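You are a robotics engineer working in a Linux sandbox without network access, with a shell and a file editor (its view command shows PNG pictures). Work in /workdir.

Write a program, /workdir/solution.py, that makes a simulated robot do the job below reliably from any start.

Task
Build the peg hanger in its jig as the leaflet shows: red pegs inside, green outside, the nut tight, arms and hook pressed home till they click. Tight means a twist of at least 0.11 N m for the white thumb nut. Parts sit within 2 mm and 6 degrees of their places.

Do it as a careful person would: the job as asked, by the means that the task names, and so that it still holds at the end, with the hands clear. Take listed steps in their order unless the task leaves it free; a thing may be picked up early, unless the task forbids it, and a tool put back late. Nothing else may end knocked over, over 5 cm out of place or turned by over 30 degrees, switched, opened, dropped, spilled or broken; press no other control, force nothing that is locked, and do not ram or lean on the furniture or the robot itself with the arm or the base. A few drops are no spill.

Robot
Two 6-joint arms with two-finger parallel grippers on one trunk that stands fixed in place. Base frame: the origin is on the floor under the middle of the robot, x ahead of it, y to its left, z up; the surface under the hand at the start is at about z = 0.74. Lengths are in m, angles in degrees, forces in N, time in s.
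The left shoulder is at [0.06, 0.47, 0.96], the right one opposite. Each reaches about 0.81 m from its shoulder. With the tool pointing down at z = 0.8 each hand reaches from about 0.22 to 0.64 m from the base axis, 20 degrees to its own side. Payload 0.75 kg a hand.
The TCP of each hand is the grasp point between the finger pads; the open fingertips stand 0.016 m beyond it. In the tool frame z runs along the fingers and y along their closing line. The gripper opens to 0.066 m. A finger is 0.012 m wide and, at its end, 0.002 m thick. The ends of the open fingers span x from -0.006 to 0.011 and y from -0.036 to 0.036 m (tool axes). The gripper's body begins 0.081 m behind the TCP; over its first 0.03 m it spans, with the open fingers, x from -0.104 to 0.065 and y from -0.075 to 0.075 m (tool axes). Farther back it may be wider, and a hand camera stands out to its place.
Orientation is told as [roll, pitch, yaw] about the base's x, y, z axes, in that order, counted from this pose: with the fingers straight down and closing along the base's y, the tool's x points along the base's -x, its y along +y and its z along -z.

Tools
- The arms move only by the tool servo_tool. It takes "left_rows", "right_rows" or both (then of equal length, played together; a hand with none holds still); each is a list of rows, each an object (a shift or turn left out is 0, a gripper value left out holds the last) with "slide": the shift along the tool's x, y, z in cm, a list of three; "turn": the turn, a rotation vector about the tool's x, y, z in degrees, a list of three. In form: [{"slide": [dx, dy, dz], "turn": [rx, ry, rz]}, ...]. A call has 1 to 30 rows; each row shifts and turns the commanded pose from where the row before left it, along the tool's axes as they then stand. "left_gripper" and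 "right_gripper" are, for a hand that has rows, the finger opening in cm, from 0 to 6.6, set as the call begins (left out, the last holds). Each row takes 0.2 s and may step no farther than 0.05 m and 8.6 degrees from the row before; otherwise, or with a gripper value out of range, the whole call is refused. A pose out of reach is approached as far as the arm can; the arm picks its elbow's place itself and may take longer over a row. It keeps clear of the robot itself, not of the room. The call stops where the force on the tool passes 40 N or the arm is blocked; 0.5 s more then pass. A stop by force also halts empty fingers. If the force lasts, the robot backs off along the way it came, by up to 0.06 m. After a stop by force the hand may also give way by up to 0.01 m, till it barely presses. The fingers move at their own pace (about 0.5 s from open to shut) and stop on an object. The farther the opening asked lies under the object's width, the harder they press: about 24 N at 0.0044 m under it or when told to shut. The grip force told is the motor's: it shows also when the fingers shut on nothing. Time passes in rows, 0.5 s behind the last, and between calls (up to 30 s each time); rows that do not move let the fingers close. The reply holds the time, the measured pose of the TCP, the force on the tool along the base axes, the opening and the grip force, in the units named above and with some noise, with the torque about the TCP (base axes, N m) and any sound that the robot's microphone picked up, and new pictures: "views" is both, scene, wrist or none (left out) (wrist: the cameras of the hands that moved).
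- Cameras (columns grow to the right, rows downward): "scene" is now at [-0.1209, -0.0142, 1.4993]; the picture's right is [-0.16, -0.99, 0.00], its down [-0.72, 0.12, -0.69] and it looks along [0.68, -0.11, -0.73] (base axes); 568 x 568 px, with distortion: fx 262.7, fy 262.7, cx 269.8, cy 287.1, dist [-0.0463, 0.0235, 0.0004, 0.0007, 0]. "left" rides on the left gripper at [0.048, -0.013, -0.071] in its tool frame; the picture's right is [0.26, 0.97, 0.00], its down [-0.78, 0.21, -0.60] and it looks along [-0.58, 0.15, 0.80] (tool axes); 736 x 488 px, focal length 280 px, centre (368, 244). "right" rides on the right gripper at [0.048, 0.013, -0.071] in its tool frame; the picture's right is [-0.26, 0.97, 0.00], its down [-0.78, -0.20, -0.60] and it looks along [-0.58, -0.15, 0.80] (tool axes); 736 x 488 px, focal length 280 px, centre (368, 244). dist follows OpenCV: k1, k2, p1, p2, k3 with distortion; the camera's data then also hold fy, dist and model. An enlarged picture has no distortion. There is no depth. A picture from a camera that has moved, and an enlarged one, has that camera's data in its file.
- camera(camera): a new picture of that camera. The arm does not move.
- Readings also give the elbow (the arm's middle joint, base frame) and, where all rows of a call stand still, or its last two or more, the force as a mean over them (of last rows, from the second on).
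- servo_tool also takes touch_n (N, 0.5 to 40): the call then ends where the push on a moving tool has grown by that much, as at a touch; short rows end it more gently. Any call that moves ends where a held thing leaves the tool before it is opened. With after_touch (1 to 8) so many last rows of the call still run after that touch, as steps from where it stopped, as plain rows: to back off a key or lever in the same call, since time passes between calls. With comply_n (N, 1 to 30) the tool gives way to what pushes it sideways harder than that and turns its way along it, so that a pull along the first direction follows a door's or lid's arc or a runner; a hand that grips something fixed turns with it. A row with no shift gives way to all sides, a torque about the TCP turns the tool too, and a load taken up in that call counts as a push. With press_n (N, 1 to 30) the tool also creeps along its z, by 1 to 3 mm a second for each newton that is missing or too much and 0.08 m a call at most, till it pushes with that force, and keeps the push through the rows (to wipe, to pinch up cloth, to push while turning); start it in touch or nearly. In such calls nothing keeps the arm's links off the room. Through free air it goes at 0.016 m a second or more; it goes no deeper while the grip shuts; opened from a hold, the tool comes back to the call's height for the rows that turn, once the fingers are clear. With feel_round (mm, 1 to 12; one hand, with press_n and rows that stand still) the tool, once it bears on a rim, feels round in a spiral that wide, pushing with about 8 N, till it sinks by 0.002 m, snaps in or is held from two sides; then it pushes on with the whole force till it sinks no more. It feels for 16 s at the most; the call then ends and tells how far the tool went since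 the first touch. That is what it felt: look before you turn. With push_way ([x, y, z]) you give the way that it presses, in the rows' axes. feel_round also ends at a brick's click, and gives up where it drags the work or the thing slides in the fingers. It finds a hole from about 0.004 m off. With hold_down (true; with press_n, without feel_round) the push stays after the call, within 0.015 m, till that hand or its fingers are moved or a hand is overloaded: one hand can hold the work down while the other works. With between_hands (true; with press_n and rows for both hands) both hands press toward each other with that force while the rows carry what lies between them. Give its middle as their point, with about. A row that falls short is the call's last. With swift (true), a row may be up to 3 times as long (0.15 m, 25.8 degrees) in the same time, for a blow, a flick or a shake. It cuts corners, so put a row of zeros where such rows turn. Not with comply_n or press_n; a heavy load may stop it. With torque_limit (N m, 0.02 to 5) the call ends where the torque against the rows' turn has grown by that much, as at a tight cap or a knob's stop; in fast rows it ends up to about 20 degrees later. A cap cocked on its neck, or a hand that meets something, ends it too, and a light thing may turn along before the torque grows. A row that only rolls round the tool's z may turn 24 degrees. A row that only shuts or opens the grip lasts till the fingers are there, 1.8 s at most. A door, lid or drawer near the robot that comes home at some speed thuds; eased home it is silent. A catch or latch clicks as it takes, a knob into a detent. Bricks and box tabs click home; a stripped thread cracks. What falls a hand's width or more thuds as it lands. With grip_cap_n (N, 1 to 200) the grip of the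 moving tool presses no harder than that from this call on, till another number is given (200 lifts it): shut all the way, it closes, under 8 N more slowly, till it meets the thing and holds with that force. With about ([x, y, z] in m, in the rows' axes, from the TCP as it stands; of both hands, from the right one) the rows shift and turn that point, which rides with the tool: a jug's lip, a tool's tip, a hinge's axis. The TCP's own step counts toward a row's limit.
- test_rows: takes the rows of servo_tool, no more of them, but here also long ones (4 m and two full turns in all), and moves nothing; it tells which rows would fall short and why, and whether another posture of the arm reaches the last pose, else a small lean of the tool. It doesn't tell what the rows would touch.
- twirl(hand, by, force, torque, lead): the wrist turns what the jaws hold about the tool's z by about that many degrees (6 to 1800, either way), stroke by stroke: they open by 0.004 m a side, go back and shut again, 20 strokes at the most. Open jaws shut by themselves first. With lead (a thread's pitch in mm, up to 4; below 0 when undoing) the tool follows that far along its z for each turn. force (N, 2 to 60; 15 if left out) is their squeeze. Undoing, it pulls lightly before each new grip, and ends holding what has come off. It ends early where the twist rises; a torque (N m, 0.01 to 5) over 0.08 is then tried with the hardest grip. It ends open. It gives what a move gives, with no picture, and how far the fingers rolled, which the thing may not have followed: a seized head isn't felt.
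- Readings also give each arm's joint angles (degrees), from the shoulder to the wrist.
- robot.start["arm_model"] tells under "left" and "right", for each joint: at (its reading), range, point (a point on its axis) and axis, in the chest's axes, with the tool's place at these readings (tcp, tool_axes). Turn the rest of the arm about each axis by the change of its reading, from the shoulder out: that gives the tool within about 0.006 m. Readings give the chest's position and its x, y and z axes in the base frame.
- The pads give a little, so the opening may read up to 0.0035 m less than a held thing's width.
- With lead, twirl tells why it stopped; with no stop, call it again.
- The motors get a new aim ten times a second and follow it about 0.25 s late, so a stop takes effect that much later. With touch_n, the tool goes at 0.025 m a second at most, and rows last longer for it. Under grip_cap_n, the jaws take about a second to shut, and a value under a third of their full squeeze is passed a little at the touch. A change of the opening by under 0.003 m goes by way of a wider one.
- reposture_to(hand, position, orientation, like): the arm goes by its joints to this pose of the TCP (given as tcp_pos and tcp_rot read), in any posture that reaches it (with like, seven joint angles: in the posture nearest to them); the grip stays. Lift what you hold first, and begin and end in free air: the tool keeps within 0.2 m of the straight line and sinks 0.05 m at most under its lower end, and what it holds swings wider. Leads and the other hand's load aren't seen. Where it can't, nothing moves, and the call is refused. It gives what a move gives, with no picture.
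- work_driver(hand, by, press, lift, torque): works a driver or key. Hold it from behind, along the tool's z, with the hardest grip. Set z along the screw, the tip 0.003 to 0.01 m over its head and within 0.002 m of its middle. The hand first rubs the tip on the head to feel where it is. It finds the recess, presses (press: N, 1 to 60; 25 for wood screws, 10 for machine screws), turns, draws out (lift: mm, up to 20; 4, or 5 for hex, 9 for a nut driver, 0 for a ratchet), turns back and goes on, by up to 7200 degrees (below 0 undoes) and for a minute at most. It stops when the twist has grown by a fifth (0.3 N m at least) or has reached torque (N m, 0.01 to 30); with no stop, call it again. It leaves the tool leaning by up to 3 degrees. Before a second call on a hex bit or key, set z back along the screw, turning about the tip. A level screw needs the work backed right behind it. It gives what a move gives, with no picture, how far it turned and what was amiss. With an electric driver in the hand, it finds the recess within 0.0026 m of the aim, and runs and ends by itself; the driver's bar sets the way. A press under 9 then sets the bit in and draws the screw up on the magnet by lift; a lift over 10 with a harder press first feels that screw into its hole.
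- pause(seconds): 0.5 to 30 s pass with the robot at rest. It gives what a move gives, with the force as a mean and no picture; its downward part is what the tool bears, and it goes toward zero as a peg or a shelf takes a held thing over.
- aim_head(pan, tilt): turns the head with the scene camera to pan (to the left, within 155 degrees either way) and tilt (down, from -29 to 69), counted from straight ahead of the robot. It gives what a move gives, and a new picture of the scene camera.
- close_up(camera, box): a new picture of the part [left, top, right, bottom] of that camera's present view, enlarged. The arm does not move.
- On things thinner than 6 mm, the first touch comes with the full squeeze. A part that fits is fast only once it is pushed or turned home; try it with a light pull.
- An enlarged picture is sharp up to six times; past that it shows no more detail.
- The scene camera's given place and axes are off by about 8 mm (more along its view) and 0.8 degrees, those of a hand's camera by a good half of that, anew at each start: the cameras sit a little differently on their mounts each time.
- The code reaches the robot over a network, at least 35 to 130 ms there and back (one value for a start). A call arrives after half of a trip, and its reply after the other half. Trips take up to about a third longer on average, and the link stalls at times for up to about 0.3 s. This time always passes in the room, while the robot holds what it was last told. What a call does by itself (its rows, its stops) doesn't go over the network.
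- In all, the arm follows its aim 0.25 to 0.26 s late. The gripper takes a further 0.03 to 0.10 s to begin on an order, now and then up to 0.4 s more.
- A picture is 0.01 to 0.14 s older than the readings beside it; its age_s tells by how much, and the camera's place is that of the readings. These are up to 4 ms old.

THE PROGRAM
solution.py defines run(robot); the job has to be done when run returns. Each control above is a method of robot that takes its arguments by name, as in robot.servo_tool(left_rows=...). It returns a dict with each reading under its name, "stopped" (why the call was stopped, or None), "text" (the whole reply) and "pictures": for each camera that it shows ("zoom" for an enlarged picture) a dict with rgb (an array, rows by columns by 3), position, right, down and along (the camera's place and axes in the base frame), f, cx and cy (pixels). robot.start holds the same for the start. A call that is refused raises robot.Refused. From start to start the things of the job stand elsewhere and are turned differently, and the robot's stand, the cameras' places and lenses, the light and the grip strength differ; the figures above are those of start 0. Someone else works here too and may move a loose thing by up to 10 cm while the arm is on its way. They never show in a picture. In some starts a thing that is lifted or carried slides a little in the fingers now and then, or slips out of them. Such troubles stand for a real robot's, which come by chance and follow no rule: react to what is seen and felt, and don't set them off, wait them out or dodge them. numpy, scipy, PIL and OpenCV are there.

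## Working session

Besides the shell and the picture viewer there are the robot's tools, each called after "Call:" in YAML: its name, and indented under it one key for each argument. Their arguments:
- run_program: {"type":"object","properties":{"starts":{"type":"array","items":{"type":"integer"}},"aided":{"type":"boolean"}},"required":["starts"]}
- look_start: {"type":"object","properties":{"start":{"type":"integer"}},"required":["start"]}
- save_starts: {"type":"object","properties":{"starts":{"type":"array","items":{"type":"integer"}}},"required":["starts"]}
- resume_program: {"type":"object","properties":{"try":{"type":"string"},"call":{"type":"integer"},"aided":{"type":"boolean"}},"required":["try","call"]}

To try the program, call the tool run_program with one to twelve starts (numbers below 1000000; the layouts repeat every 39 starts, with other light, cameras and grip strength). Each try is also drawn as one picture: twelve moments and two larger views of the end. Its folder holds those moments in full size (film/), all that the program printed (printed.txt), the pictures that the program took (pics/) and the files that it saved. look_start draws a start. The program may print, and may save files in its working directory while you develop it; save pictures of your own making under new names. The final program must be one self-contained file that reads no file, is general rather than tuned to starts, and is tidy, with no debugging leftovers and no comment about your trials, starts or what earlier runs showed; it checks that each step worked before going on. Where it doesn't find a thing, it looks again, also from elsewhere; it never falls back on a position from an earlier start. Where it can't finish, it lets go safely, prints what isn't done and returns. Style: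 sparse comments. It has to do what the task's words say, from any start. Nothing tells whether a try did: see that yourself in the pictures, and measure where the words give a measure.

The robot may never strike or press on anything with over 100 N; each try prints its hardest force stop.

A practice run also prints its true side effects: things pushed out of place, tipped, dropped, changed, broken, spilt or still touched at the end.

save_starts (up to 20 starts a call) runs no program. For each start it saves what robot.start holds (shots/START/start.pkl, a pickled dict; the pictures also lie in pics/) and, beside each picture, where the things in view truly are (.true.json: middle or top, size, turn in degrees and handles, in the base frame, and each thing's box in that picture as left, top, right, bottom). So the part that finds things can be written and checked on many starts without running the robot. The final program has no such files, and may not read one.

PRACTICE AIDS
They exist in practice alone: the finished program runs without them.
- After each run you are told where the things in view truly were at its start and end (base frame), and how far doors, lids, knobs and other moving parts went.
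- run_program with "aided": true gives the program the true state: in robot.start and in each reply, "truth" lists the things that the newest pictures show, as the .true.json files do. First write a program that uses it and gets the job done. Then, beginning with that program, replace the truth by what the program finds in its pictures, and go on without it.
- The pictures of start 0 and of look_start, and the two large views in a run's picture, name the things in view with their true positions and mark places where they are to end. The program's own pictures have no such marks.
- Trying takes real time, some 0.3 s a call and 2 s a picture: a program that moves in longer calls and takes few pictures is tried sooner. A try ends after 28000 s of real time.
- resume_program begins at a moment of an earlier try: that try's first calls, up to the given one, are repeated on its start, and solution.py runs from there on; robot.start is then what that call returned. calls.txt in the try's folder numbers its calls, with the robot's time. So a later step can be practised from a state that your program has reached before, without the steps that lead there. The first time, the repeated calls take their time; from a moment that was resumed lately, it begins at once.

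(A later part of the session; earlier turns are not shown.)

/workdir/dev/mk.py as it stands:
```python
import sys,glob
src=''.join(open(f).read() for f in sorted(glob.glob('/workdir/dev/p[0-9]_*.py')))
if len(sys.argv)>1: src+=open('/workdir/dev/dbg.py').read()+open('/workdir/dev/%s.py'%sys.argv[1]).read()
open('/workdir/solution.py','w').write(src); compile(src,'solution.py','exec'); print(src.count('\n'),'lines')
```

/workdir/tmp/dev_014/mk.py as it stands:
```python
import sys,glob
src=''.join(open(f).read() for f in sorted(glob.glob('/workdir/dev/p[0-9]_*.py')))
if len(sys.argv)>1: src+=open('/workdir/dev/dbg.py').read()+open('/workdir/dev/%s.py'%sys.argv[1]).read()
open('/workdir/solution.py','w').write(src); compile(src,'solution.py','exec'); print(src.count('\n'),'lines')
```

```bash
cd /workdir/dev; cat p6_bench.py
```

```text
# ---------------------------------------------------------------- the bench

TURNS = np.array([flat((0, 0, 0), yaw) for yaw in np.arange(24) * 15 * DEG])
LEVELS = np.array([0, 9, 16.5, 75, 100]) * MM
LYING = spread(4, [5, 5, 8])
LEANS = np.arange(-48, 49, 4) * DEG


class Part(Body):
    def __init__(self, name, kind, colour, holder, place, yaw=0):
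        super().__init__(name, kind.mesh, colour, holder, flat(np.array(place) * MM, yaw * DEG),
                         spread([0.7, 0.7, 0.2], [0.4, 0.4, 1.5]))
        self.kind, self.rise, self.fast = kind, 0.066 if kind is PEGS else 0.025, False
        self.origin = holder, self.local, self.rise


def grasps(kind, W):
    """Tool poses that pinch a part lying at W."""
    if kind.sides:
        lines = [s * axis for axis in kind.sides @ W[:3, :3].T for s in (1, -1) if abs(axis[2]) < 0.3]
    elif abs(W[2, 2]) > 0.8:
        lines = TURNS[:, :3, 1] @ W[:3, :3].T
    else:
        lines = [s * unit(np.cross(W[:3, 2], Z)) for s in (1, -1)]
    centre = carry(W, kind.pinch)
    depth = min(kind.depth, centre[2] - carry(W, kind.mesh.points)[:, 2].min() - 1.5 * MM)
    y, lean = np.repeat(np.reshape(lines, (-1, 3)), len(LEANS), 0), np.tile(LEANS, len(lines))[:, None]
    down = unit(y * y[:, 2:] - Z)
    z = down * np.cos(lean) + np.cross(y, down) * np.sin(lean)
    x, beyond = np.cross(y, z), (depth - 5 * MM * abs(np.sin(lean))) / np.cos(lean)
    poses = np.tile(np.eye(4), (len(y), 1, 1))
    poses[:, :3] = np.stack([x, y, z, centre - 3 * MM * x - (16 * MM - beyond) * z], -1)
    return poses


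class Bench:
    """The robot and the things before it: looking, keeping clear, and choosing grips."""

    def __init__(self, robot):
        self.robot, self.belief, self.sounds = robot, Belief(), ''
        self.hands = [Hand(name, robot.start, self.belief, self.call) for name in ('left', 'right')]
        self.room = Frame(self.belief, None, np.eye(4), spread(0, 0))
        self.head = Frame(self.belief, None, Picture(robot.start['pictures']['scene']).told, spread(10, 0.8))
        self.lenses, self.wood = dict(robot.start['pictures']), {}
        self.table = Body('table', GROUND, WOOD, self.room, flat(Z * 0.74), spread([0, 0, 2], 0))
        self.things = [self.table]

    def call(self, name, **arguments):
        reply = getattr(self.robot, name)(**arguments)
        if 'left_tcp_pos' in reply:
            for hand in self.hands:
                hand.read(reply)
        self.sounds += str(reply.get('heard') or '')
        return reply

    def other(self, hand):
        return self.hands[hand is self.hands[0]]

    def eye(self, hand):
        return hand.camera if hand else self.head

    def snap(self, hand, points=None, margin=0.0):
        """A picture from that hand, or from the head; enlarged round the points if there are any."""
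        name = hand.name if hand else 'scene'
        if points is None:
            data = self.call('camera', camera=name)['pictures'][name]
        else:
            lens = self.lenses[name]
            size = np.array(lens['rgb'].shape[1::-1])
            points = carry(inv(self.eye(hand).world), points)
            depth = np.maximum(points[:, 2:], 0.03)
            pixels, extra = lens['f'] * points[:, :2] / depth + [lens['cx'], lens['cy']], lens['f'] * margin / depth
            low, high = np.maximum((pixels - extra).min(0), 0), np.minimum((pixels + extra).max(0), size)
            half = size / 2 * np.clip(((high - low) / size).max(), 1 / 6, 0.9)
            middle = np.clip((low + high) / 2, half, size - half)
            area = [int(v) for v in (*(middle - half), *(middle + half))]
            data = self.call('close_up', camera=name, box=area)['pictures']['zoom']
        pic = Picture(data, self.wood.get(name))
        self.wood[name] = pic.wood
        if hand:
            hand.sense(pic.told @ inv(hand.mount))
        return pic

    def visible(self, hand):
        return self.things + [h.tool for h in self.hands] + [h.palm for h in self.hands if h is not hand]

    def slacks(self, body):
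        """The ways in which a thing may have shifted unseen."""
        if any(hand.held is body for hand in self.hands):
            about = lever(body.local[:3, :3] @ body.kind.pinch)
            return [(body, about @ spread([s, s / 2, s], [s, 3 * s, s]) @ about.T) for s in (2, 6)]
        return [(body.base, spread([4, 4, 0], [0, 0, 3])), (body, spread(2, 4))]

    def look(self, hand, bodies, points=None, holder=None):
        """Updates the bodies from one picture; tells how well each fitted."""
        camera, doubt = self.eye(hand), 0
        for body in bodies:
            G = self.belief.relative(body, camera)[1]
            doubt = max(doubt, np.sqrt(np.trace((G @ self.belief.cov @ G.T)[:2, :2])))
        pic = self.snap(hand, np.vstack([b.points for b in bodies]) if points is None else points, 0.01 + 2 * doubt)
        if holder:
            track(pic, camera, holder, self.visible(hand), bodies, self.slacks(holder)[:1])
        return [track(pic, camera, body, self.visible(hand), slacks=self.slacks(body)) for body in bodies]

    def room_for(self, points, bodies):
        """The least distance from each point to the bodies, up to 3 cm."""
        least = np.full(len(points), 0.03)
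        for body, W in bodies:
            local = carry(inv(W), points)
            near = ((local > body.mesh.points.min(0) - 0.03) & (local < body.mesh.points.max(0) + 0.03)).all(1)
            if near.any():
                least[near] = np.minimum(least[near], body.mesh.distance(local[near]))
        return least

    def obstacles(self, *but):
        return [(b, b.world) for b in self.things if b not in but]

    def crowding(self, T, width, bodies):
        """A cost for how near the gripper comes to things on its way straight down to T."""
        points, wanted = gripper_points(min(round(width), OPEN))
        points = carry(T, points)
        room = self.room_for(np.vstack([points + Z * up for up in (0, 0.012, 0.03)]), bodies)
        return np.inf if room.min() < 0 else 6 * max(0, (1 - room / (1.5 * np.tile(wanted, 3))).max()) ** 2 * 4

    def best_carry(self, part, start, lift, goals, drop, careful=True):
        """The cheapest (cost, hand, tool pose on the part, goal) that takes the part from start to one of the goals."""
        picks = grasps(part.kind, start)
        holds = inv(start) @ picks
        places = goals[:, None] @ holds
        costs = np.array([np.maximum(hand.strain(picks), hand.strain(raised(picks, lift)))
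                          + np.maximum(hand.strain(places), hand.strain(raised(places, drop))) for hand in self.hands])
        if part.kind is ARMS:
            costs += 8 * (holds[:, 0, 0] > 0)
        others, known, best = self.obstacles(part), {}, (np.inf, None, None, None)

        def crowding(T, W, spare):
            key = (spare, *np.rint(T[:3].ravel() * 500))
            if key not in known:
                known[key] = self.crowding(T, part.kind.width + spare, others + [(part, W)])
            return known[key]

        for k in np.argsort(costs, None)[:3000]:
            h, g, i = np.unravel_index(k, costs.shape)
            cost = costs[h, g, i]
            if cost >= best[0] or len(known) > 250:
                break
            if careful:
                cost += crowding(picks[i], start, 14)
            if careful and cost < best[0]:
                cost += crowding(places[g, i], goals[g], 8)
            if cost < best[0]:
                best = cost, self.hands[h], holds[i], goals[g]
        return best

    def free_spots(self, part, rest, middle=0.0):
        """Poses with room round them on the table between the arms; those that look alike come together."""
        others = self.obstacles(part, self.table)
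        for x in (0.3, 0.33, 0.36, 0.39):
            for y in middle + np.arange(-2, 3) * 0.03:
                spots = flat((x, y, self.table.place[2])) @ TURNS[::2] @ rest
                for group in [spots] if part.kind in (DISCS, NUTS) else spots[:, None]:
                    if self.room_for(carry(group[0], part.mesh.skin), others).min() > 0.025:
                        yield group

    def best_relay(self, part, goals, drop, middle=0.0):
        """A carry to a free place on the table from which the part can reach the goals."""
        options = []
        for group in self.free_spots(part, part.kind.rests[0], middle):
            cost = self.best_carry(part, part.world, part.rise, group, 0.025, False)[0]
            if cost < np.inf:
                options.append((cost + self.best_carry(part, group[0], 0.025, goals, drop, False)[0], group))
        best = np.inf, None, None, None
        for cost, group in sorted(options, key=lambda option: option[0])[:12]:
            if cost < best[0]:
                cost, *carrying = self.best_carry(part, part.world, part.rise, group, 0.025)
                if cost < best[0]:
                    cost += self.best_carry(part, carrying[2], 0.025, goals, drop)[0]
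                if cost < best[0]:
                    best = cost, *carrying
        return best

    def best_goal(self, hand, goals, drop):
        """The cheapest (cost, goal) for the part as it sits in the fingers."""
        part, best = hand.held, (np.inf, None)
        places = goals @ inv(part.local)
        costs = np.maximum(hand.strain(places), hand.strain(raised(places, drop)))
        for k in np.argsort(costs)[:100]:
            if costs[k] < best[0]:
                cost = costs[k] + self.crowding(places[k], part.kind.width + 8, self.obstacles(part))
                best = min(best, (cost, goals[k]), key=lambda option: option[0])
        return best

    def travel(self, hand, goal, grip=None):
        """Through free air, no higher than needed."""
        points = gripper_points(round(max(hand.width, grip or 0)))[0][::2]
        if hand.held:
            points = np.vstack([points, carry(hand.held.local, hand.held.mesh.skin)])
        partner = self.other(hand)
        bodies = self.obstacles(hand.held) + [(b, b.world) for b in (partner.tool, partner.palm)]
        start, goal = hand.tool.world, hand.joints.within_reach(goal, 0.004)
        a, b = hand.joints.inverse(start), hand.joints.inverse(goal)
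        n = int(norm((b - a) * [0.6, 0.4, 0.3, 0.2, 0.2, 0.14]) / 0.035) + 1
        way = [hand.joints.forward(a + (b - a) * t)[0] for t in np.linspace(0, 1, 2 * n + 1)]
        best = -np.inf, None
        for level in min(start[2, 3], goal[2, 3]) + np.arange(0, 0.26, 0.02):
            path = [hand.joints.within_reach(raised(T, max(0, level - T[2, 3])), 0.004) for T in way]
            room = self.room_for(np.vstack([carry(T, points) for T in path[1:-1]]), bodies).min()
            best = max(best, (room, path), key=lambda option: option[0])
            if room > 0.02:
                break
        path = [start, *best[1][::2], goal]
        hand.move(*[T for T, last in zip(path[1:], path) if norm(gap(T, last)) > 1e-3] or [goal], grip=grip, rest=2)

    def park(self, hand):
        goal = pose(hand.joints.shoulder * [1, 1.06, 1] + [0.28, 0, 0.05], tool_turn(0, 0, 0))
        if norm(gap(goal, hand.tool.world)) > 0.08:
            self.travel(hand, goal)

    def make_way(self, hand, point):
        partner = self.other(hand)
        if norm((partner.tool.place - point)[:2]) < 0.27:
            self.park(partner)

    def view(self, hand, point, distance=0.33, lean=0, swing=0):
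        """Goes where the hand's camera sees the point between its fingers, looking away from its shoulder."""
        eye = hand.camera.local[:3, 3]
        sight = unit(-eye)
        yaw = heading(point - hand.joints.shoulder) - heading(tool_turn(0, -lean, 0) @ sight)
        R = tool_turn(0, -lean, yaw / DEG + swing)
        self.travel(hand, pose(point - R @ (eye + distance * sight), R), None if hand.held else OPEN)

    def nearest(self, point):
        return min(self.hands, key=lambda hand: norm(hand.joints.shoulder - point) + bool(hand.held))

    def calibrate(self, hand):
        """Finds where the camera sits by the hand's own fingers."""
        fits = []
        for width in (OPEN, 40, 24):
            hand.grip(width, 3)
            if width == OPEN:
                fits.append(track(self.snap(hand), hand.camera, hand.tool, []))
            tips = np.array([(0.003, side * width / 2 * MM, 0.008) for side in (1, -1)])
            fits.append(track(self.snap(hand, carry(hand.tool.world, tips), 0.025), hand.camera, hand.tool, []))
        hand.grip(OPEN)
        return sum((fit or 0) > 0.5 for fit in fits) >= 2

    def tiles(self):
        centres = [(0.5, y) for y in (-0.45, -0.15, 0.15, 0.45)]
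        return [(c, self.snap(None, np.array([(*c, self.table.place[2] + 0.04)]), 0.3)) for c in centres]

    def strays(self, pic, camera, colour, width):
        """A map of the patches of that colour and width which no known thing accounts for."""
        back = inv(camera.world)
        known = paint(pic, [(b.mesh, back @ b.world, 0) for b in self.things if b.colour == colour], 1) >= 0
        free = 1 - cv2.dilate(known.astype(np.float32), np.ones((7, 7)))
        return (pic.blurred(colour, width) - 0.7 * pic.blurred(colour, 5 * width)) * free

    def sweep(self, pic, camera, dots, tries):
        """From tries (x, y, z, yaw), the score and pose that put most of the (map, points) pairs on their patches."""
        random, back = np.random.default_rng(1), inv(camera.world)
        for n in range(5):
            turns = Rotation.from_rotvec(tries[:, 3:] * Z).as_matrix().transpose(0, 2, 1)
            score = 0
            for patches, points in dots:
                pixels = pic.project(carry(back, points @ turns + tries[:, None, :3])).astype(np.float32)
                score = score + cv2.remap(patches, pixels, None, cv2.INTER_LINEAR).mean(1)
            kept = tries[np.argsort(-score)[:40]]
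            tries = np.repeat(kept, 30, 0) + 0.6 ** n * random.normal(size=(1200, 4)) * [0.008, 0.008, 0, 0.1]
        return score.max(), flat(kept[0, :3], kept[0, 3])

    def locate(self, holder, parts, tiles):
        """The likeliest poses on the table for a holder with its parts."""
        random, found = np.random.default_rng(1), []
        for centre, pic in tiles:
            maps = {colour: self.strays(pic, self.head, colour, 6) for colour in {p.colour for p in parts}}
            dots = [(maps[p.colour], carry(inv(holder.world), random.permutation(p.points)[:14])) for p in parts]
            tries = np.r_[centre, holder.place[2], 0] + random.uniform(-1, 1, (30000, 4)) * [0.2, 0.16, 0, np.pi]
            found.append(self.sweep(pic, self.head, dots, tries))
        return [T for _, T in sorted(found, key=lambda option: -option[0])]

    def spot(self, part, pic, hand):
        """Searches a picture for a part lying about, in any of its rests and on anything. Gives the best (fit, pose)."""
        camera, random, found = self.eye(hand), np.random.default_rng(2), []
        eye, top, others = camera.place, self.table.place[2], self.obstacles(part)
        scale = pic.f * -camera.world[2, 2] / (eye[2] - top)
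        patches = self.strays(pic, camera, part.colour, max(2, round(0.005 * scale)))
        peaks = cv2.GaussianBlur(patches, (0, 0), 0.006 * scale)
        for _ in range(8):
            row, column = np.unravel_index(peaks.argmax(), peaks.shape)
            if peaks[row, column] < 0.05:
                break
            cv2.circle(peaks, (int(column), int(row)), int(scale * max(part.mesh.radius, 0.03)), 0, -1)
            ray = camera.world[:3, :3] @ pic.rays(np.array([[column, row]]))[0]
            for level in top + LEVELS:
                point = eye + ray * (level + 0.008 - eye[2]) / min(ray[2], -0.05)
                if not 0.1 < point[0] < 0.8 or self.room_for(point[None], others)[0] > 0.015 + 0.015 * (level > top + 0.05):
                    continue
                for rest in part.kind.rests:
                    points = carry(rest, random.permutation(part.mesh.skin)[:40])
                    yaws = random.uniform(-np.pi, np.pi, (1500, 1))
                    places = point - Rotation.from_rotvec(yaws * Z).apply(random.choice(points, 1500))
                    score, T = self.sweep(pic, camera, [(patches, points)], np.c_[places[:, :2], np.full(1500, level), yaws])
                    room = self.room_for(carry(T @ rest, part.mesh.skin), others).min()
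                    found.append((score - 20 * abs(room), T @ rest))
        best = 0, None
        for _, T in sorted(found, key=lambda option: -option[0])[:16]:
            part.put(self.table, inv(self.table.world) @ T, LYING)
            sighting = Sighting(pic, camera, part, self.visible(hand))
            fit = (sighting.fit or 0) - 0.06 * (T[2, 2] < -0.8)
            if fit > best[0]:
                best = fit, camera.world @ nudge(sighting.T, sighting.step)
        return best
```

```bash
cd /workdir/dev; cat p7_job.py
```

```text
# ---------------------------------------------------------------- the job

SHOVE = spread([1.2, 1.2, 0], [0, 0, 0.4])
ROUGH = spread([8, 8, 0.3], [0.05, 0.05, 5])
PITCH = 0.002
STROKE = 280 * DEG
TWIST = 0.22
VIEWS = (30, 0), (20, 25), (20, -25)


class Seat:
    """Where a part belongs on its base, and how far above that its leading end meets the rim."""

    def __init__(self, base, place, yaw, entry, turns=TURNS[:1]):
        self.base, self.local, self.entry = base, flat(np.array(place) * MM, yaw * DEG), entry * MM
        self.turns = turns

    @property
    def world(self):
        return self.base.world @ self.local

    def height(self, part):
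        return carry(inv(self.world) @ part.world, part.kind.tip)[2] - part.kind.tip[2]

    def offset(self, part):
        return norm(carry(inv(self.world) @ part.world, part.kind.tip)[:2])

    def has(self, part, height=0.002):
        return (self.offset(part) < 0.003 and abs(self.height(part)) < height
                and slant(part.world[:3, 2], self.world[:3, 2]) < 6 * DEG)

    def tool(self, hand, height):
        """The tool pose that has the held part at that height over its place."""
        return self.base.world @ raised(self.local, height) @ inv(hand.held.local)


class Job(Bench):
    def __init__(self, robot):
        super().__init__(robot)
        self.board = Body('board', BOARD, WOOD, self.table, flat(Z * 0.009), spread(0, 0))
        self.rack = Body('rack', RACK, WOOD, self.table, flat(Z * 0.075), spread(0, 0))
        self.jig = Body('jig', JIG, WOOD, self.table, flat(Z * 0.091), spread(0, 0))
        self.holders = self.board, self.rack, self.jig
        self.hub = Body('hub', HUB, PURPLE, self.jig, np.eye(4), spread(0.1, 0.1))
        self.arms = [Part('arm', ARMS, WHITE, self.board, (-16, y, 12)) for y in (90, 30, -30, -90)]
        self.disc = Part('cover disc', DISCS, PURPLE, self.board, (-80, 80, 0))
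        self.nut = Part('thumb nut', NUTS, WHITE, self.board, (-80, 0, 0))
        self.hook = Part('hook', HOOKS, PURPLE, self.board, (-80, -80, 0), -90)
        self.reds = [Part('red peg', PEGS, RED, self.rack, (-50, y, 0)) for y in (75, 25, -25, -75)]
        self.greens = [Part('green peg', PEGS, GREEN, self.rack, (30, y, 0)) for y in (75, 25, -25, -75)]
        self.parts = [self.disc, *self.arms, self.nut, self.hook, *self.reds, *self.greens]
        self.todo = [*self.arms, self.disc, self.nut, *self.reds, *self.greens, self.hook]

    # ------------------------------------------------------------ finding

    def riders(self, holder):
        return [b for b in (self.hub, *self.parts) if b.base is holder and (b in self.things or holder not in self.things)]

    def confirm(self, hand, holder):
        parts = self.riders(holder)
        fits = [seen(fit) for fit in self.look(hand, parts, holder=holder) if fit is not None]
        return bool(fits) and np.mean(fits) > 0.5

    def orient(self, hand, yaw):
        """Tries the jig at all turns within 45 degrees of `yaw`, and keeps the one that fits best."""
        parts, place, options = self.riders(self.jig), self.jig.local[:3, 3], []
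        pic = self.snap(hand, np.vstack([b.points for b in parts]), 0.03)
        for turn in np.arange(-42, 43, 12) * DEG:
            self.jig.put(self.table, flat(place, yaw + turn), ROUGH)
            options.append((Sighting(pic, self.eye(hand), self.jig, self.visible(hand), parts).fit or 0, self.jig.local))
        self.jig.put(self.table, max(options, key=lambda option: option[0])[1], ROUGH)
        track(pic, self.eye(hand), self.jig, self.visible(hand), parts)

    def discover(self, holder, tiles):
        """Finds a holder anywhere on the table by the parts that ride on it."""
        parts, last = self.riders(holder), holder.local
        self.things = [b for b in self.things if b not in (holder, *parts)]
        places = self.locate(holder, parts, tiles)
        self.things += [holder, *parts]
        for place in places:
            holder.put(self.table, flat((*place[:2, 3], last[2, 3]), heading(place[:3, 0])), ROUGH)
            if holder is self.jig:
                self.orient(None, heading(last[:3, 0]))
            if self.confirm(None, holder):
                return True
        holder.put(self.table, last, SHOVE)
        return False

    def survey(self):
        for hand in self.hands:
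            hand.move(raised(hand.tool.world, max(0, 1.03 - hand.tool.place[2])))
            self.park(hand)
            if not self.calibrate(hand):
                raise Trouble(f'the {hand.name} camera does not show its fingers')
        self.snap(None)
        tiles = self.tiles()
        for holder in self.holders:
            if not self.discover(holder, tiles):
                raise Trouble(f'the {holder.name} is not to be seen')
        for holder in self.holders:
            hand = self.nearest(holder.place)
            self.view(hand, holder.place, 0.27)
            if holder is self.jig:
                self.orient(hand, 0)
            self.confirm(hand, holder)
        for hand in self.hands:
            self.park(hand)

    def review(self):
        """Follows the holders that are no longer where they were."""
        for hand in self.hands:
            self.park(hand)
        for holder in self.holders:
            if (holder is self.jig or len(self.riders(holder)) > 1) and not self.confirm(None, holder):
                if not self.discover(holder, self.tiles()) and holder is self.jig:
                    raise Trouble('the hub is not to be seen in its jig')

    def find(self, part, seat):
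        for hand in self.hands:
            if norm((hand.tool.place - part.place)[:2]) < 0.3:
                self.park(hand)
        if part in self.things and (self.look(None, [part])[0] or 0) > 0.6:
            return
        self.review()
        if part not in self.things:
            self.things.append(part)
        before = part.parent, part.local, part.rise
        for parent, local, rise in (before, part.origin, (seat.base, seat.local, seat.entry + 0.01)):
            part.put(parent, local, spread(1.5, 2))
            part.rise = rise
            if (self.look(None, [part])[0] or 0) > 0.7:
                return
        self.hunt(part, carry(before[0].world, before[1][:3, 3]))

    def outlooks(self, point):
        """Yields (hand or None, picture) of the table, at first near the point, then from the hands' own cameras."""
        point = np.r_[point[:2], self.table.place[2]]
        yield None, self.snap(None, point[None], 0.16)
        for _, pic in self.tiles():
            yield None, pic
        for place in (point, *[(x, y, point[2]) for x in (0.55, 0.35) for y in (-0.15, -0.45, 0.15)]):
            for hand in self.hands:
                if norm(hand.joints.shoulder - place) < 0.85:
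                    self.make_way(hand, place)
                    self.view(hand, np.array(place), 0.38, 10)
                    yield hand, self.snap(hand, np.array([place]), 0.2)

    def hunt(self, part, point):
        part.rise = 0.025
        for hand, pic in self.outlooks(point):
            self.things = [b for b in self.things if b is not part]
            fit, T = self.spot(part, pic, hand)
            if fit < 0.6:
                continue
            middle = carry(T, part.mesh.middle)
            near = self.nearest(middle)
            self.make_way(near, middle)
            self.view(near, middle, 0.3)
            fit, T = self.spot(part, self.snap(near, middle[None], part.mesh.radius + 0.04), near)
            sure = fit > 0.7 or seen(fit) and norm(carry(T, part.mesh.middle) - middle) < 0.015
            if sure:
                part.put(self.table, inv(self.table.world) @ T, LYING)
                self.things.append(part)
                self.look(near, [part])
            self.park(near)
            if sure:
                self.look(None, [part])
                return
        raise Trouble(f'the {part.name} is not to be seen')

    # ------------------------------------------------------------ carrying

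    def pick(self, part, hand, hold):
        wide = min(part.kind.width + 14, OPEN)
        self.make_way(hand, part.place)
        self.travel(hand, raised(part.world @ hold, 0.05), OPEN)
        for height in (0.02, 0):
            if not seen(self.look(hand, [part])[0]):
                raise Mishap(f'the {part.name} is not where it was')
            hand.move(raised(part.world @ hold, height), grip=wide, pace=0.008 + height, rest=1)
        hand.settle(part.world @ hold, Z * 0.012, across=1.5, up=1.2)
        hand.grip(0, 3, grip_cap_n=200)
        part.base.doubt(SHOVE)
        if abs(hand.width - part.kind.width) > 4.5:
            hand.grip(wide)
            raise Mishap(f'the {part.name} is not in the fingers')
        part.origin = part.parent, part.local, part.rise
        T = inv(hand.tool.world) @ part.world
        centre = carry(T, part.kind.pinch)
        line = unit(T[:3, :3] @ hold[:3, 1] if part.kind is ARMS else np.cross(T[:3, 2], np.cross(Y, T[:3, 2])))
        R = between(line, Y) @ T[:3, :3]
        part.put(hand.tool, pose(centre * [1, 0, 1] - R @ part.kind.pinch, R), spread([1, 0.4, 1], [1.5, 3, 1.5]))
        hand.held = part
        hand.move(raised(hand.tool.world, part.rise), pace=0.012, rest=1)
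        self.regard(hand)

    def regard(self, hand):
        """Sees how the held part sits in the fingers."""
        hand.held.doubt(spread([0.4, 0.15, 0.4], [0.4, 1.2, 0.4]))
        return seen(self.look(hand, [hand.held])[0])

    def lay(self, hand, goal):
        part = hand.held
        self.make_way(hand, goal[:3, 3])
        self.travel(hand, raised(goal, 0.025) @ inv(part.local))
        self.regard(hand)
        tool = goal @ inv(part.local)
        tool = raised(tool, max(0, self.table.place[2] - carry(tool, gripper_points(round(hand.width))[0])[:, 2].min()))
        hand.move(raised(tool, 0.005), pace=0.012, rest=1)
        hand.settle(raised(tool, 0.004), part.local[:3, 3], across=4, up=2)
        hand.move(raised(tool, -0.002), pace=0.004, free=False, rest=1)
        lying = pose(np.r_[part.place[:2], goal[2, 3]], goal[:3, :3])
        self.release(hand, self.table, inv(self.table.world) @ lying, spread([3, 3, 0.3], [0.4, 0.4, 4]), 0.025)
        self.park(hand)

    def release(self, hand, parent, local, cov, rise):
        part, hand.held = hand.held, None
        part.put(parent, local, cov)
        part.rise = rise
        hand.grip(part.kind.width + 10, 3)
        hand.move(raised(hand.tool.world, 0.09 if part.kind is HOOKS else 0.05), pace=0.015)

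    def set_down(self, hand):
        """Lays the held part on the table: on one of its rests if it can, else as it hangs."""
        part = hand.held
        hanging = pose(turn=tool_turn(0, 0, 0)) @ pose(turn=part.local[:3, :3])
        hanging = raised(hanging, 0.004 - carry(hanging, part.mesh.points)[:, 2].min())
        for rest in (*part.kind.rests, hanging):
            goals = [goal for group in self.free_spots(part, rest) for goal in group]
            goal = self.best_goal(hand, np.reshape(goals, (-1, 4, 4)), 0.025)[1]
            if goal is not None:
                return self.lay(hand, goal)
        raise Trouble(f'there is no room to lay the {part.name} down')

    def relay(self, part, seat, middle=0.0):
        _, hand, hold, goal = self.best_relay(part, seat.world @ seat.turns, seat.entry + 0.015, middle)
        if hand is None:
            raise Trouble(f'there is no way to grip the {part.name}')
        self.pick(part, hand, hold)
        self.lay(hand, goal)

    def fetch(self, part, seat):
        """Gets the part into a hand that can take it to its seat, by way of the table if need be."""
        for _ in range(8):
            goals, drop = seat.world @ seat.turns, seat.entry + 0.015
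            for hand in self.hands:
                if hand.held:
                    cost, goal = self.best_goal(hand, goals, drop)
                    if hand.held is part and cost < 45:
                        seat.local = inv(seat.base.world) @ goal
                        return hand
                    self.set_down(hand)
            self.find(part, seat)
            if self.is_home(part, seat):
                return None
            cost, hand, hold, _ = self.best_carry(part, part.world, part.rise, goals, drop)
            if cost < 25:
                self.pick(part, hand, hold)
            else:
                self.relay(part, seat)
        raise Mishap(f'the {part.name} cannot be brought to its place')

    def withdraw(self):
        """After a mishap: lifts the hands clear, and looks at what they hold."""
        for hand in self.hands:
            part = hand.held
            if part and hand.emptied:
                hand.held = None
                part.put(self.table, inv(self.table.world) @ part.world, LYING)
                self.things.remove(part)
            if hand.tool.place[2] < self.hub.place[2] + 0.12:
                hand.move(raised(hand.tool.world, 0.075), pace=0.012, free=False)
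        self.review()
        for hand in self.hands:
            if hand.held and not self.regard(hand):
                self.set_down(hand)

    # ------------------------------------------------------------ fitting

    def is_home(self, part, seat):
        return seat.has(part, 0.014 if part is self.nut else 0.002) and (part.fast or part.kind not in (ARMS, HOOKS))

    def observe(self, part, seat, hand):
        """Both hands' cameras on what lies round the seat, and on the part; tells how well each saw the part."""
        mouth = carry(seat.world, part.kind.tip + Z * seat.entry)
        around = [b for b in self.riders(self.jig) if b is not part and b.mesh.distance(carry(inv(b.world), [mouth])) < 0.03]
        points = np.vstack([part.points, mouth + 0.03 * np.vstack([np.eye(3), -np.eye(3)])])
        fits = np.array([[fit or 0 for fit in self.look(eye, [*around, part], points)] for eye in (hand, self.other(hand))])
        if fits[:, :-1].max() < 0.5:
            raise Mishap(f'the place for the {part.name} is not where it was')
        return fits[:, -1]

    def enter(self, hand, seat):
        """Brings the held part's leading end into its seat, while the other hand's camera watches."""
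        part, place, watcher = hand.held, seat.world[:3, 3], self.other(hand)
        self.make_way(hand, place)
        self.travel(hand, seat.tool(hand, seat.entry + 0.018))
        for lean, swing in VIEWS:
            self.view(watcher, place, 0.33, lean, swing)
            part.doubt(spread([0.4, 0.15, 0.4], [0.4, 1.2, 0.4]))
            fits = self.observe(part, seat, hand)
            if seen(fits[1]):
                break
        watched = seen(fits[1])
        if not watched and fits[0] < 0.75:
            raise Mishap(f'the {part.name} is not to be seen in the fingers')
        for attempt in range(8):
            hand.move(seat.tool(hand, seat.entry + 0.005), pace=0.005, free=not attempt, rest=1)
            part.doubt(spread(0.3, 0.8))
            if not seen(self.observe(part, seat, hand).max()):
                break
            tip = carry(part.local, part.kind.tip)
            hand.settle(seat.tool(hand, seat.entry + 0.004), tip, across=1.4 if part.kind is PEGS else 1.0, up=1.8)
            below = seat.tool(hand, seat.entry - 0.005)
            hand.move(below, pace=0.002, free=False, rest=1)
            for _ in range(5):
                if seat.height(part) < seat.entry - 0.0025:
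                    part.doubt(spread(0.3, 0.8))
                    self.observe(part, seat, hand)
                    if seat.height(part) < seat.entry - 0.0015 and seat.offset(part) < 0.0035:
                        return
                    break
                hand.trim(np.r_[1.5 * hand.miss(below, tip)[:2], -0.001, 0, 0, 0], tip)
        raise Mishap(f'the {part.name} does not go in')

    def click(self, hand, seat):
        part, self.sounds = hand.held, ''
        for force in (3, 8, 14, 20):
            hand.push(seat.tool(hand, 0), force=force)
            if 'snap' in self.sounds:
                part.fast = True
                break
        hand.push(seat.tool(hand, seat.height(part)), force=0)
        if not part.fast:
            raise Mishap(f'the {part.name} does not click')

    def lower(self, hand, seat, stop):
        part = hand.held
        for height in np.linspace(seat.entry - 0.003, stop, int((seat.entry - stop) / 0.012) + 2)[1:]:
            hand.move(seat.tool(hand, height), pace=0.004, free=False, rest=1)
            if seat.height(part) > height + 0.006:
                raise Mishap(f'the {part.name} sticks')

    def fit(self, part, seat):
        hand = self.fetch(part, seat)
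        if hand:
            self.enter(hand, seat)
            if part.kind in (ARMS, HOOKS):
                self.click(hand, seat)
            else:
                self.lower(hand, seat, {DISCS: -0.001, NUTS: 0.0095, PEGS: 0.002}[part.kind])
            local = raised(seat.local, 0.0115 * (part is self.nut))
            self.release(hand, seat.base, local, spread([0.5, 0.5, 1], 1.5 if part.kind is PEGS else 0.6), seat.entry + 0.01)
            self.jig.doubt(SHOVE)
            if not (seen(self.observe(part, seat, hand).max()) and self.is_home(part, seat)):
                raise Mishap(f'the {part.name} is not seated')
        if part is self.nut:
            hand = hand or self.nearest(part.place)
            self.tighten(hand, seat)
        self.todo.remove(part)
        if hand:
            self.park(hand)

    # ------------------------------------------------------------ the nut

    def spindle(self, hand, roll):
        """The tool pose with the pads on the nut and the last joint at `roll`; it leans no more than reach demands."""
        pads = np.array([0.003, 0, 0.016])
        pads = inv(pose(pads, between(Z, pads - hand.joints.wrist)))
        place = carry(self.nut.world, Z * 0.004)
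        out = unit((place - hand.joints.shoulder) * [1, 1, 0])
        for lean in np.arange(0, 12, 0.25) * DEG:
            axis = pose(place, between(-Z, out * np.tan(lean) - self.hub.world[:3, 2]) @ tool_turn(0, 0, 0))
            q, spare = hand.joints.guess(axis @ pads)
            if spare > 0.017:
                break
        return axis @ flat((0, 0, 0), roll - q[5] + hand.joints.offsets[5]) @ pads

    def tighten(self, hand, seat):
        def twist(reply):
            return -np.array(reply[hand.name + '_ft_torque']) @ hand.tool.world[:3, 2]

        start, wide, idle, near = -STROKE / 2, NUTS.width + 14, [], False
        self.travel(hand, raised(self.spindle(hand, start), 0.025), wide)
        self.view(self.other(hand), self.nut.place, 0.33, *VIEWS[0])
        for _ in range(20):
            rolls = np.linspace(hand.joints.q[5], start, 5)[1:]
            hand.move(*[self.spindle(hand, roll) for roll in rolls], pace=0.01, rest=2)
            self.jig.doubt(SHOVE * 0.3)
            self.nut.doubt(spread([0.1, 0.1, 0.8], 0))
            if not seen(self.observe(self.nut, seat, hand).max()):
                raise Mishap('the thumb nut is out of sight')
            turn = min((seat.height(self.nut) - 0.0005) / PITCH * 2 * np.pi, STROKE)
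            hand.settle(self.spindle(hand, start), Z * 0.014, across=1.5, up=1.5)
            if turn > 40 * DEG and not (near and seat.height(self.nut) < 0.003):
                hand.grip(0, 3, grip_cap_n=12)
                reply = hand.push(*[raised(self.spindle(hand, start + t), -PITCH * t / (2 * np.pi))
                                    for t in np.linspace(0, turn, 5)], force=2, pace=0.01, rest=0, torque_limit=0.1)
                near = bool(reply['stopped'])
                idle += [] if near else [twist(reply)]
                self.nut.correct(np.r_[-Z * PITCH * (hand.joints.q[5] - start) / (2 * np.pi), 0, 0, 0])
            else:
                hand.grip(0, 3, grip_cap_n=200)
                roll, last, near = start, 0, False
                while roll < STROKE / 2 and norm(hand.miss(self.spindle(hand, roll), Z * 0.014)[:2]) < 0.0045:
                    roll += (8 if last < 0.06 else 4) * DEG
                    now = twist(hand.push(self.spindle(hand, roll), force=1, rest=0)) - np.median(idle or 0.1)
                    if now > TWIST and last > 0.7 * TWIST:
                        hand.grip(wide, 2)
                        hand.move(raised(hand.tool.world, 0.05), pace=0.015)
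                        return
                    last = now
            hand.push(self.spindle(hand, hand.joints.q[5]), force=0, rest=0)
            hand.grip(wide, 2)
        raise Mishap('the thumb nut does not get tight')

    # ------------------------------------------------------------ the leaflet's steps

    def seat_for(self, part):
        yaws = (0, 90, -90, 180)
        if part.kind is ARMS:
            yaw = yaws[self.arms.index(part)]
            return Seat(self.hub, rot(Z * yaw * DEG) @ X * 20, yaw, 12)
        if part.kind is PEGS:
            k, x = (self.reds.index(part), 52) if part.colour == RED else (self.greens.index(part), 104)
            return Seat(self.arms[k], (x, 0, 9), -yaws[k], 58, TURNS[::12 if part.parent is self.rack else 1])
        if part is self.hook:
            return Seat(self.hub, (0, 0, 36), -90, 12)
        return Seat(self.hub, (0, 0, 9), 0, 39, TURNS) if part is self.disc else Seat(self.hub, (0, 0, 20), 0, 28, TURNS)

    def set_hook_aside(self, seat):
        """The hook stands in the way of the gripper on the board."""
        hook = self.hook
        for hand in self.hands:
            if hand.held:
                return self.set_down(hand)
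        self.find(hook, seat)
        if hook.parent is self.board:
            self.relay(hook, seat, -0.15)

    def persist(self, step):
        for attempt in range(8):
            try:
                if attempt:
                    self.withdraw()
                return step()
            except Mishap as mishap:
                last = mishap
                print(f'{mishap}; trying again')
        raise Trouble(last)

    def build(self):
        if not self.things[1:]:
            self.survey()
            self.persist(lambda: self.set_hook_aside(self.seat_for(self.hook)))
        while self.todo:
            self.persist(lambda: self.fit(self.todo[0], self.seat_for(self.todo[0])))
        for hand in self.hands:
            self.park(hand)
```

```bash
cd /workdir/dev; cat dbg.py; ls ../runs | tail -20
```

```text
# ======== dev only
import pickle, time, os
np.set_printoptions(precision=1, suppress=True, linewidth=220)
LOG, OUT, T0 = [], open('trace.txt', 'w'), time.time()
def say(*a):
    _print('%4d' % len(LOG), *a, file=OUT); OUT.flush()
def show6(d): return '%s mm %s deg' % (d[:3] / MM, d[3:] / DEG)
class Logged:
    def __init__(s, robot): s.r = robot; s.start = robot.start; s.Refused = getattr(robot, 'Refused', Exception)
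    def __getattr__(s, name):
        def f(**kw):
            t = time.time(); r = getattr(s.r, name)(**kw)
            LOG.append(dict(name=name, kw=kw, wall=time.time() - t, reply={k: (v if k != 'pictures' else {c: {a: b for a, b in p.items() if a != 'rgb'} for c, p in v.items()}) for k, v in r.items()}))
            odd = [k + ': ' + str(v) for k, v in r.items() if k not in s.start and 'mean force' not in k and 'allow a turn' not in k and k != 'truth']
            if name not in ('camera', 'close_up') and (odd or r['stopped']): say('   !!', name, odd, r['stopped'])
            return r
        return f
_track = track
def track(pic, camera, body, bodies, riders=(), slacks=()):
    TRIED.clear(); before, G = body.belief.relative(body, camera)
    TRACKS.append(dict(n=len(LOG), wood=pic.wood, cov=G @ body.belief.cov @ G.T, body=item(body, camera), riders=[item(b, camera) for b in riders], others=[item(b, camera) for b in bodies if b is not body and b not in riders]))
    fit = _track(pic, camera, body, bodies, riders, slacks)
    T, G = body.belief.relative(body, camera)
    say('   see', pic.source, body.name, None if fit is None else round(fit, 2), show6(gap(T, before)), ('TRIED ' + str(TRIED)) if len(TRIED) > 1 else '')
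    TRACKS[-1].update(fit=fit, after=T)
    if not hasattr(pic, 'seen'): pic.seen = []
    pic.seen.append((body, fit)); PENDING[:] = [pic, camera, list(bodies), len(LOG)]
    draw()
    return fit
PENDING, TRACKS, TRIED = [], [], []
_solve = Sighting.solve
def solve(s, *a):
    f = _solve(s, *a); TRIED.append(f and round(float(f), 2)); return f
Sighting.solve = solve
_spot = Bench.spot
def spot(s, part, pic, hand):
    TRIED.clear(); t = time.time(); fit, T = _spot(s, part, pic, hand)
    say('SPOT', part.name, hand and hand.name, round(fit, 2), *(() if T is None else (carry(T, part.mesh.middle) / MM, 'up', T[2, :3] * 10)), TRIED, round(time.time() - t, 1)); return fit, T
Bench.spot = spot
_print = print
def print(*a):
    if a and 'file' not in str(a): say('PRINT', *a)
    _print(len(LOG), *a)
def item(b, camera): return b.name, MESHES.get(id(b.mesh)) or ('fingers', WIDTHS.get(id(b.mesh))), inv(camera.world) @ b.world, b.colour
def draw():
    pic, camera, bodies, n = PENDING
    bodies = [b for b, _ in pic.seen] + [b for b in bodies if all(b is not c for c, _ in pic.seen)]
    pic.scene = [(b.mesh, inv(camera.world) @ b.world, b.colour) for b in bodies]; SCENES[n] = ([(b.name, b.mesh is b.mesh and (MESHES.get(id(b.mesh)) or ('fingers', WIDTHS.get(id(b.mesh)))), T, c) for b, (m, T, c) in zip(bodies, pic.scene)], [f for _, f in pic.seen], pic.wood)
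SCENES, WIDTHS = {}, {}
MESHES = {id(v): k for k, v in list(globals().items()) if isinstance(v, Mesh)}
_fingers = fingers
def fingers(w):
    m = _fingers(w); WIDTHS[id(m)] = w; return m
_snap = Bench.snap
def snap(s, hand, *a):
    p = _snap(s, hand, *a); p.source = hand.name if hand else 'scene'; return p
Bench.snap = snap
def wrap_hand(name):
    f = getattr(Hand, name)
    def g(s, *a, **k):
        q0 = s.joints.q; r = f(s, *a, **k)
        if name == 'send': LOG[-1].update(hand=s.name, aim=s.aim.copy(), q=s.joints.q.copy(), q0=q0, sag=s.sag(s.joints.q)); return r
        d = gap(s.tool.world, a[-1]) if name in ('move', 'push') else -s.miss(a[0], a[1] if len(a) > 1 else np.zeros(3)) if name == 'settle' else None
        say(s.name, name, r if name == 'settle' else '', 'at', s.tool.place / MM, '' if d is None else 'err ' + show6(d), 'w %.1f' % s.width, 'F', s.force, 'Tz %.2f' % (np.array(LOG[-1]['reply'].get(s.name + '_ft_torque', Z * 0)) @ s.tool.world[:3, 2]), ('asked ' + str(a[0][:3] / MM)) if name == 'trim' else '')
        return r
    setattr(Hand, name, g)
for n_ in ('send', 'move', 'settle', 'push', 'grip', 'trim'): wrap_hand(n_)
def truth(job):
    for b in job.things:
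        W = b.world; say('  est', b.name, carry(W, b.mesh.middle) / MM, 'yaw %.1f tilt %.1f' % (heading(W[:3, 0]) / DEG, slant(W[:3, 2]) / DEG))
    for h in job.hands: say('  ', h.name, 'offsets', h.joints.offsets / DEG, 'mount', show6(gap(h.camera.local, h.mount)))
def run(robot):
    r = Logged(robot); job = restore(r) if CKPT else Job(r)
    try: main(job)
    except Exception:
        import traceback; say(traceback.format_exc()); print(traceback.format_exc().splitlines()[-1])
    finally:
        truth(job); say('wall', time.time() - T0, 'cpu', time.process_time())
        pickle.dump((LOG, SCENES, {k: v for k, v in robot.start.items()}), open('log.pkl', 'wb')); pickle.dump(TRACKS, open('tracks.pkl', 'wb'))

def tell(name, plan, part):
    cost, hand, hold, goal = plan
    say('PLAN', name, round(cost, 1), hand and hand.name, *(() if hand is None else ('pick lean %.0f yaw %.0f' % (slant(-(part.world @ hold)[:3, 2]) / DEG, heading(-(part.world @ hold)[:3, 0]) / DEG), 'goal', goal[:3, 3] / MM, 'yaw %.0f' % (heading(goal[:3, 0]) / DEG), 'lean %.0f' % (slant(-(goal @ hold)[:3, 2]) / DEG))))
def dump(j, name):
    F = j.belief.frames; ix = lambda f: None if f is None else F.index(f)
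    pickle.dump(dict(start=j.robot.start, frames=[(ix(f.parent), f.local, {k: v for k, v in vars(f).items() if isinstance(v, (int, float, bool, str))}) for f in F], origins=[(ix(p.origin[0]), *p.origin[1:]) for p in j.parts], cov=j.belief.cov, things=[ix(t) for t in j.things], wood=j.wood, todo=[ix(t) for t in j.todo],
                     hands=[(h.aim, ix(h.held), h.joints.q, h.joints.offsets) for h in j.hands]), open(name + '.ckpt', 'wb'))
    say('CKPT', name)
def restore(r):
    s = pickle.load(open(CKPT, 'rb')); now = r.start; r.start = s['start']; j = Job(r); F = j.belief.frames; at = lambda i: None if i is None else F[i]
    for f, (p, local, extra) in zip(F, s['frames']): f.parent, f.local = at(p), local; vars(f).update(extra)
    j.belief.cov, j.things, j.wood = s['cov'], [F[i] for i in s['things']], s['wood']
    j.todo = [F[i] for i in s['todo']]
    for p, o in zip(j.parts, s.get('origins', [])): p.origin = (F[o[0]], *o[1:])
    for h, (aim, held, q, offsets) in zip(j.hands, s['hands']):
        h.aim, h.held, h.joints.q, h.joints.offsets = aim, at(held), q, offsets; h.joints.correct(0)
        if 'left_width' in now: h.read(now)
    return j
CKPT = None
_height = Seat.height
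def height(s, part):
    h = _height(s, part); T = inv(s.world) @ part.world
    say('REL', part.name, 'tip', (carry(T, part.kind.tip) - part.kind.tip) / MM, 'turn', rotvec(T) / DEG); return h
Seat.height = height
def announce(cls, name):
    f = getattr(cls, name)
    def g(s, *a, **k):
        if name in ('fit', 'withdraw'): dump(s, 'c%04d' % len(LOG))
        say('>>', name.upper(), *[getattr(x, 'name', '') for x in a])
        r = f(s, *a, **k)
        return r
    setattr(cls, name, g)
for n_ in ('fit', 'pick', 'lay', 'enter', 'click', 'lower', 'tighten', 'find', 'hunt', 'review', 'withdraw', 'set_down', 'discover'): announce(Job, n_)
_pick = Job.pick
def pick(s, part, hand, hold):
    T = part.world @ hold; say('PLAN', part.name, hand.name, 'at', part.place / MM, 'lean %.0f yaw %.0f' % (slant(-T[:3, 2]) / DEG, heading(-T[:3, 0]) / DEG)); return _pick(s, part, hand, hold)
Job.pick = pick
011_start0
012_start0
013_start0
013_start1
013_start2
013_start3
014_start0
014_start1
014_start2
014_start3
015_start10
015_start11
015_start12
015_start3
015_start4
015_start5
015_start6
015_start7
015_start8
015_start9
```

```bash
cd /workdir/dev; python3 mk.py e0
```

```text
1752 lines
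```

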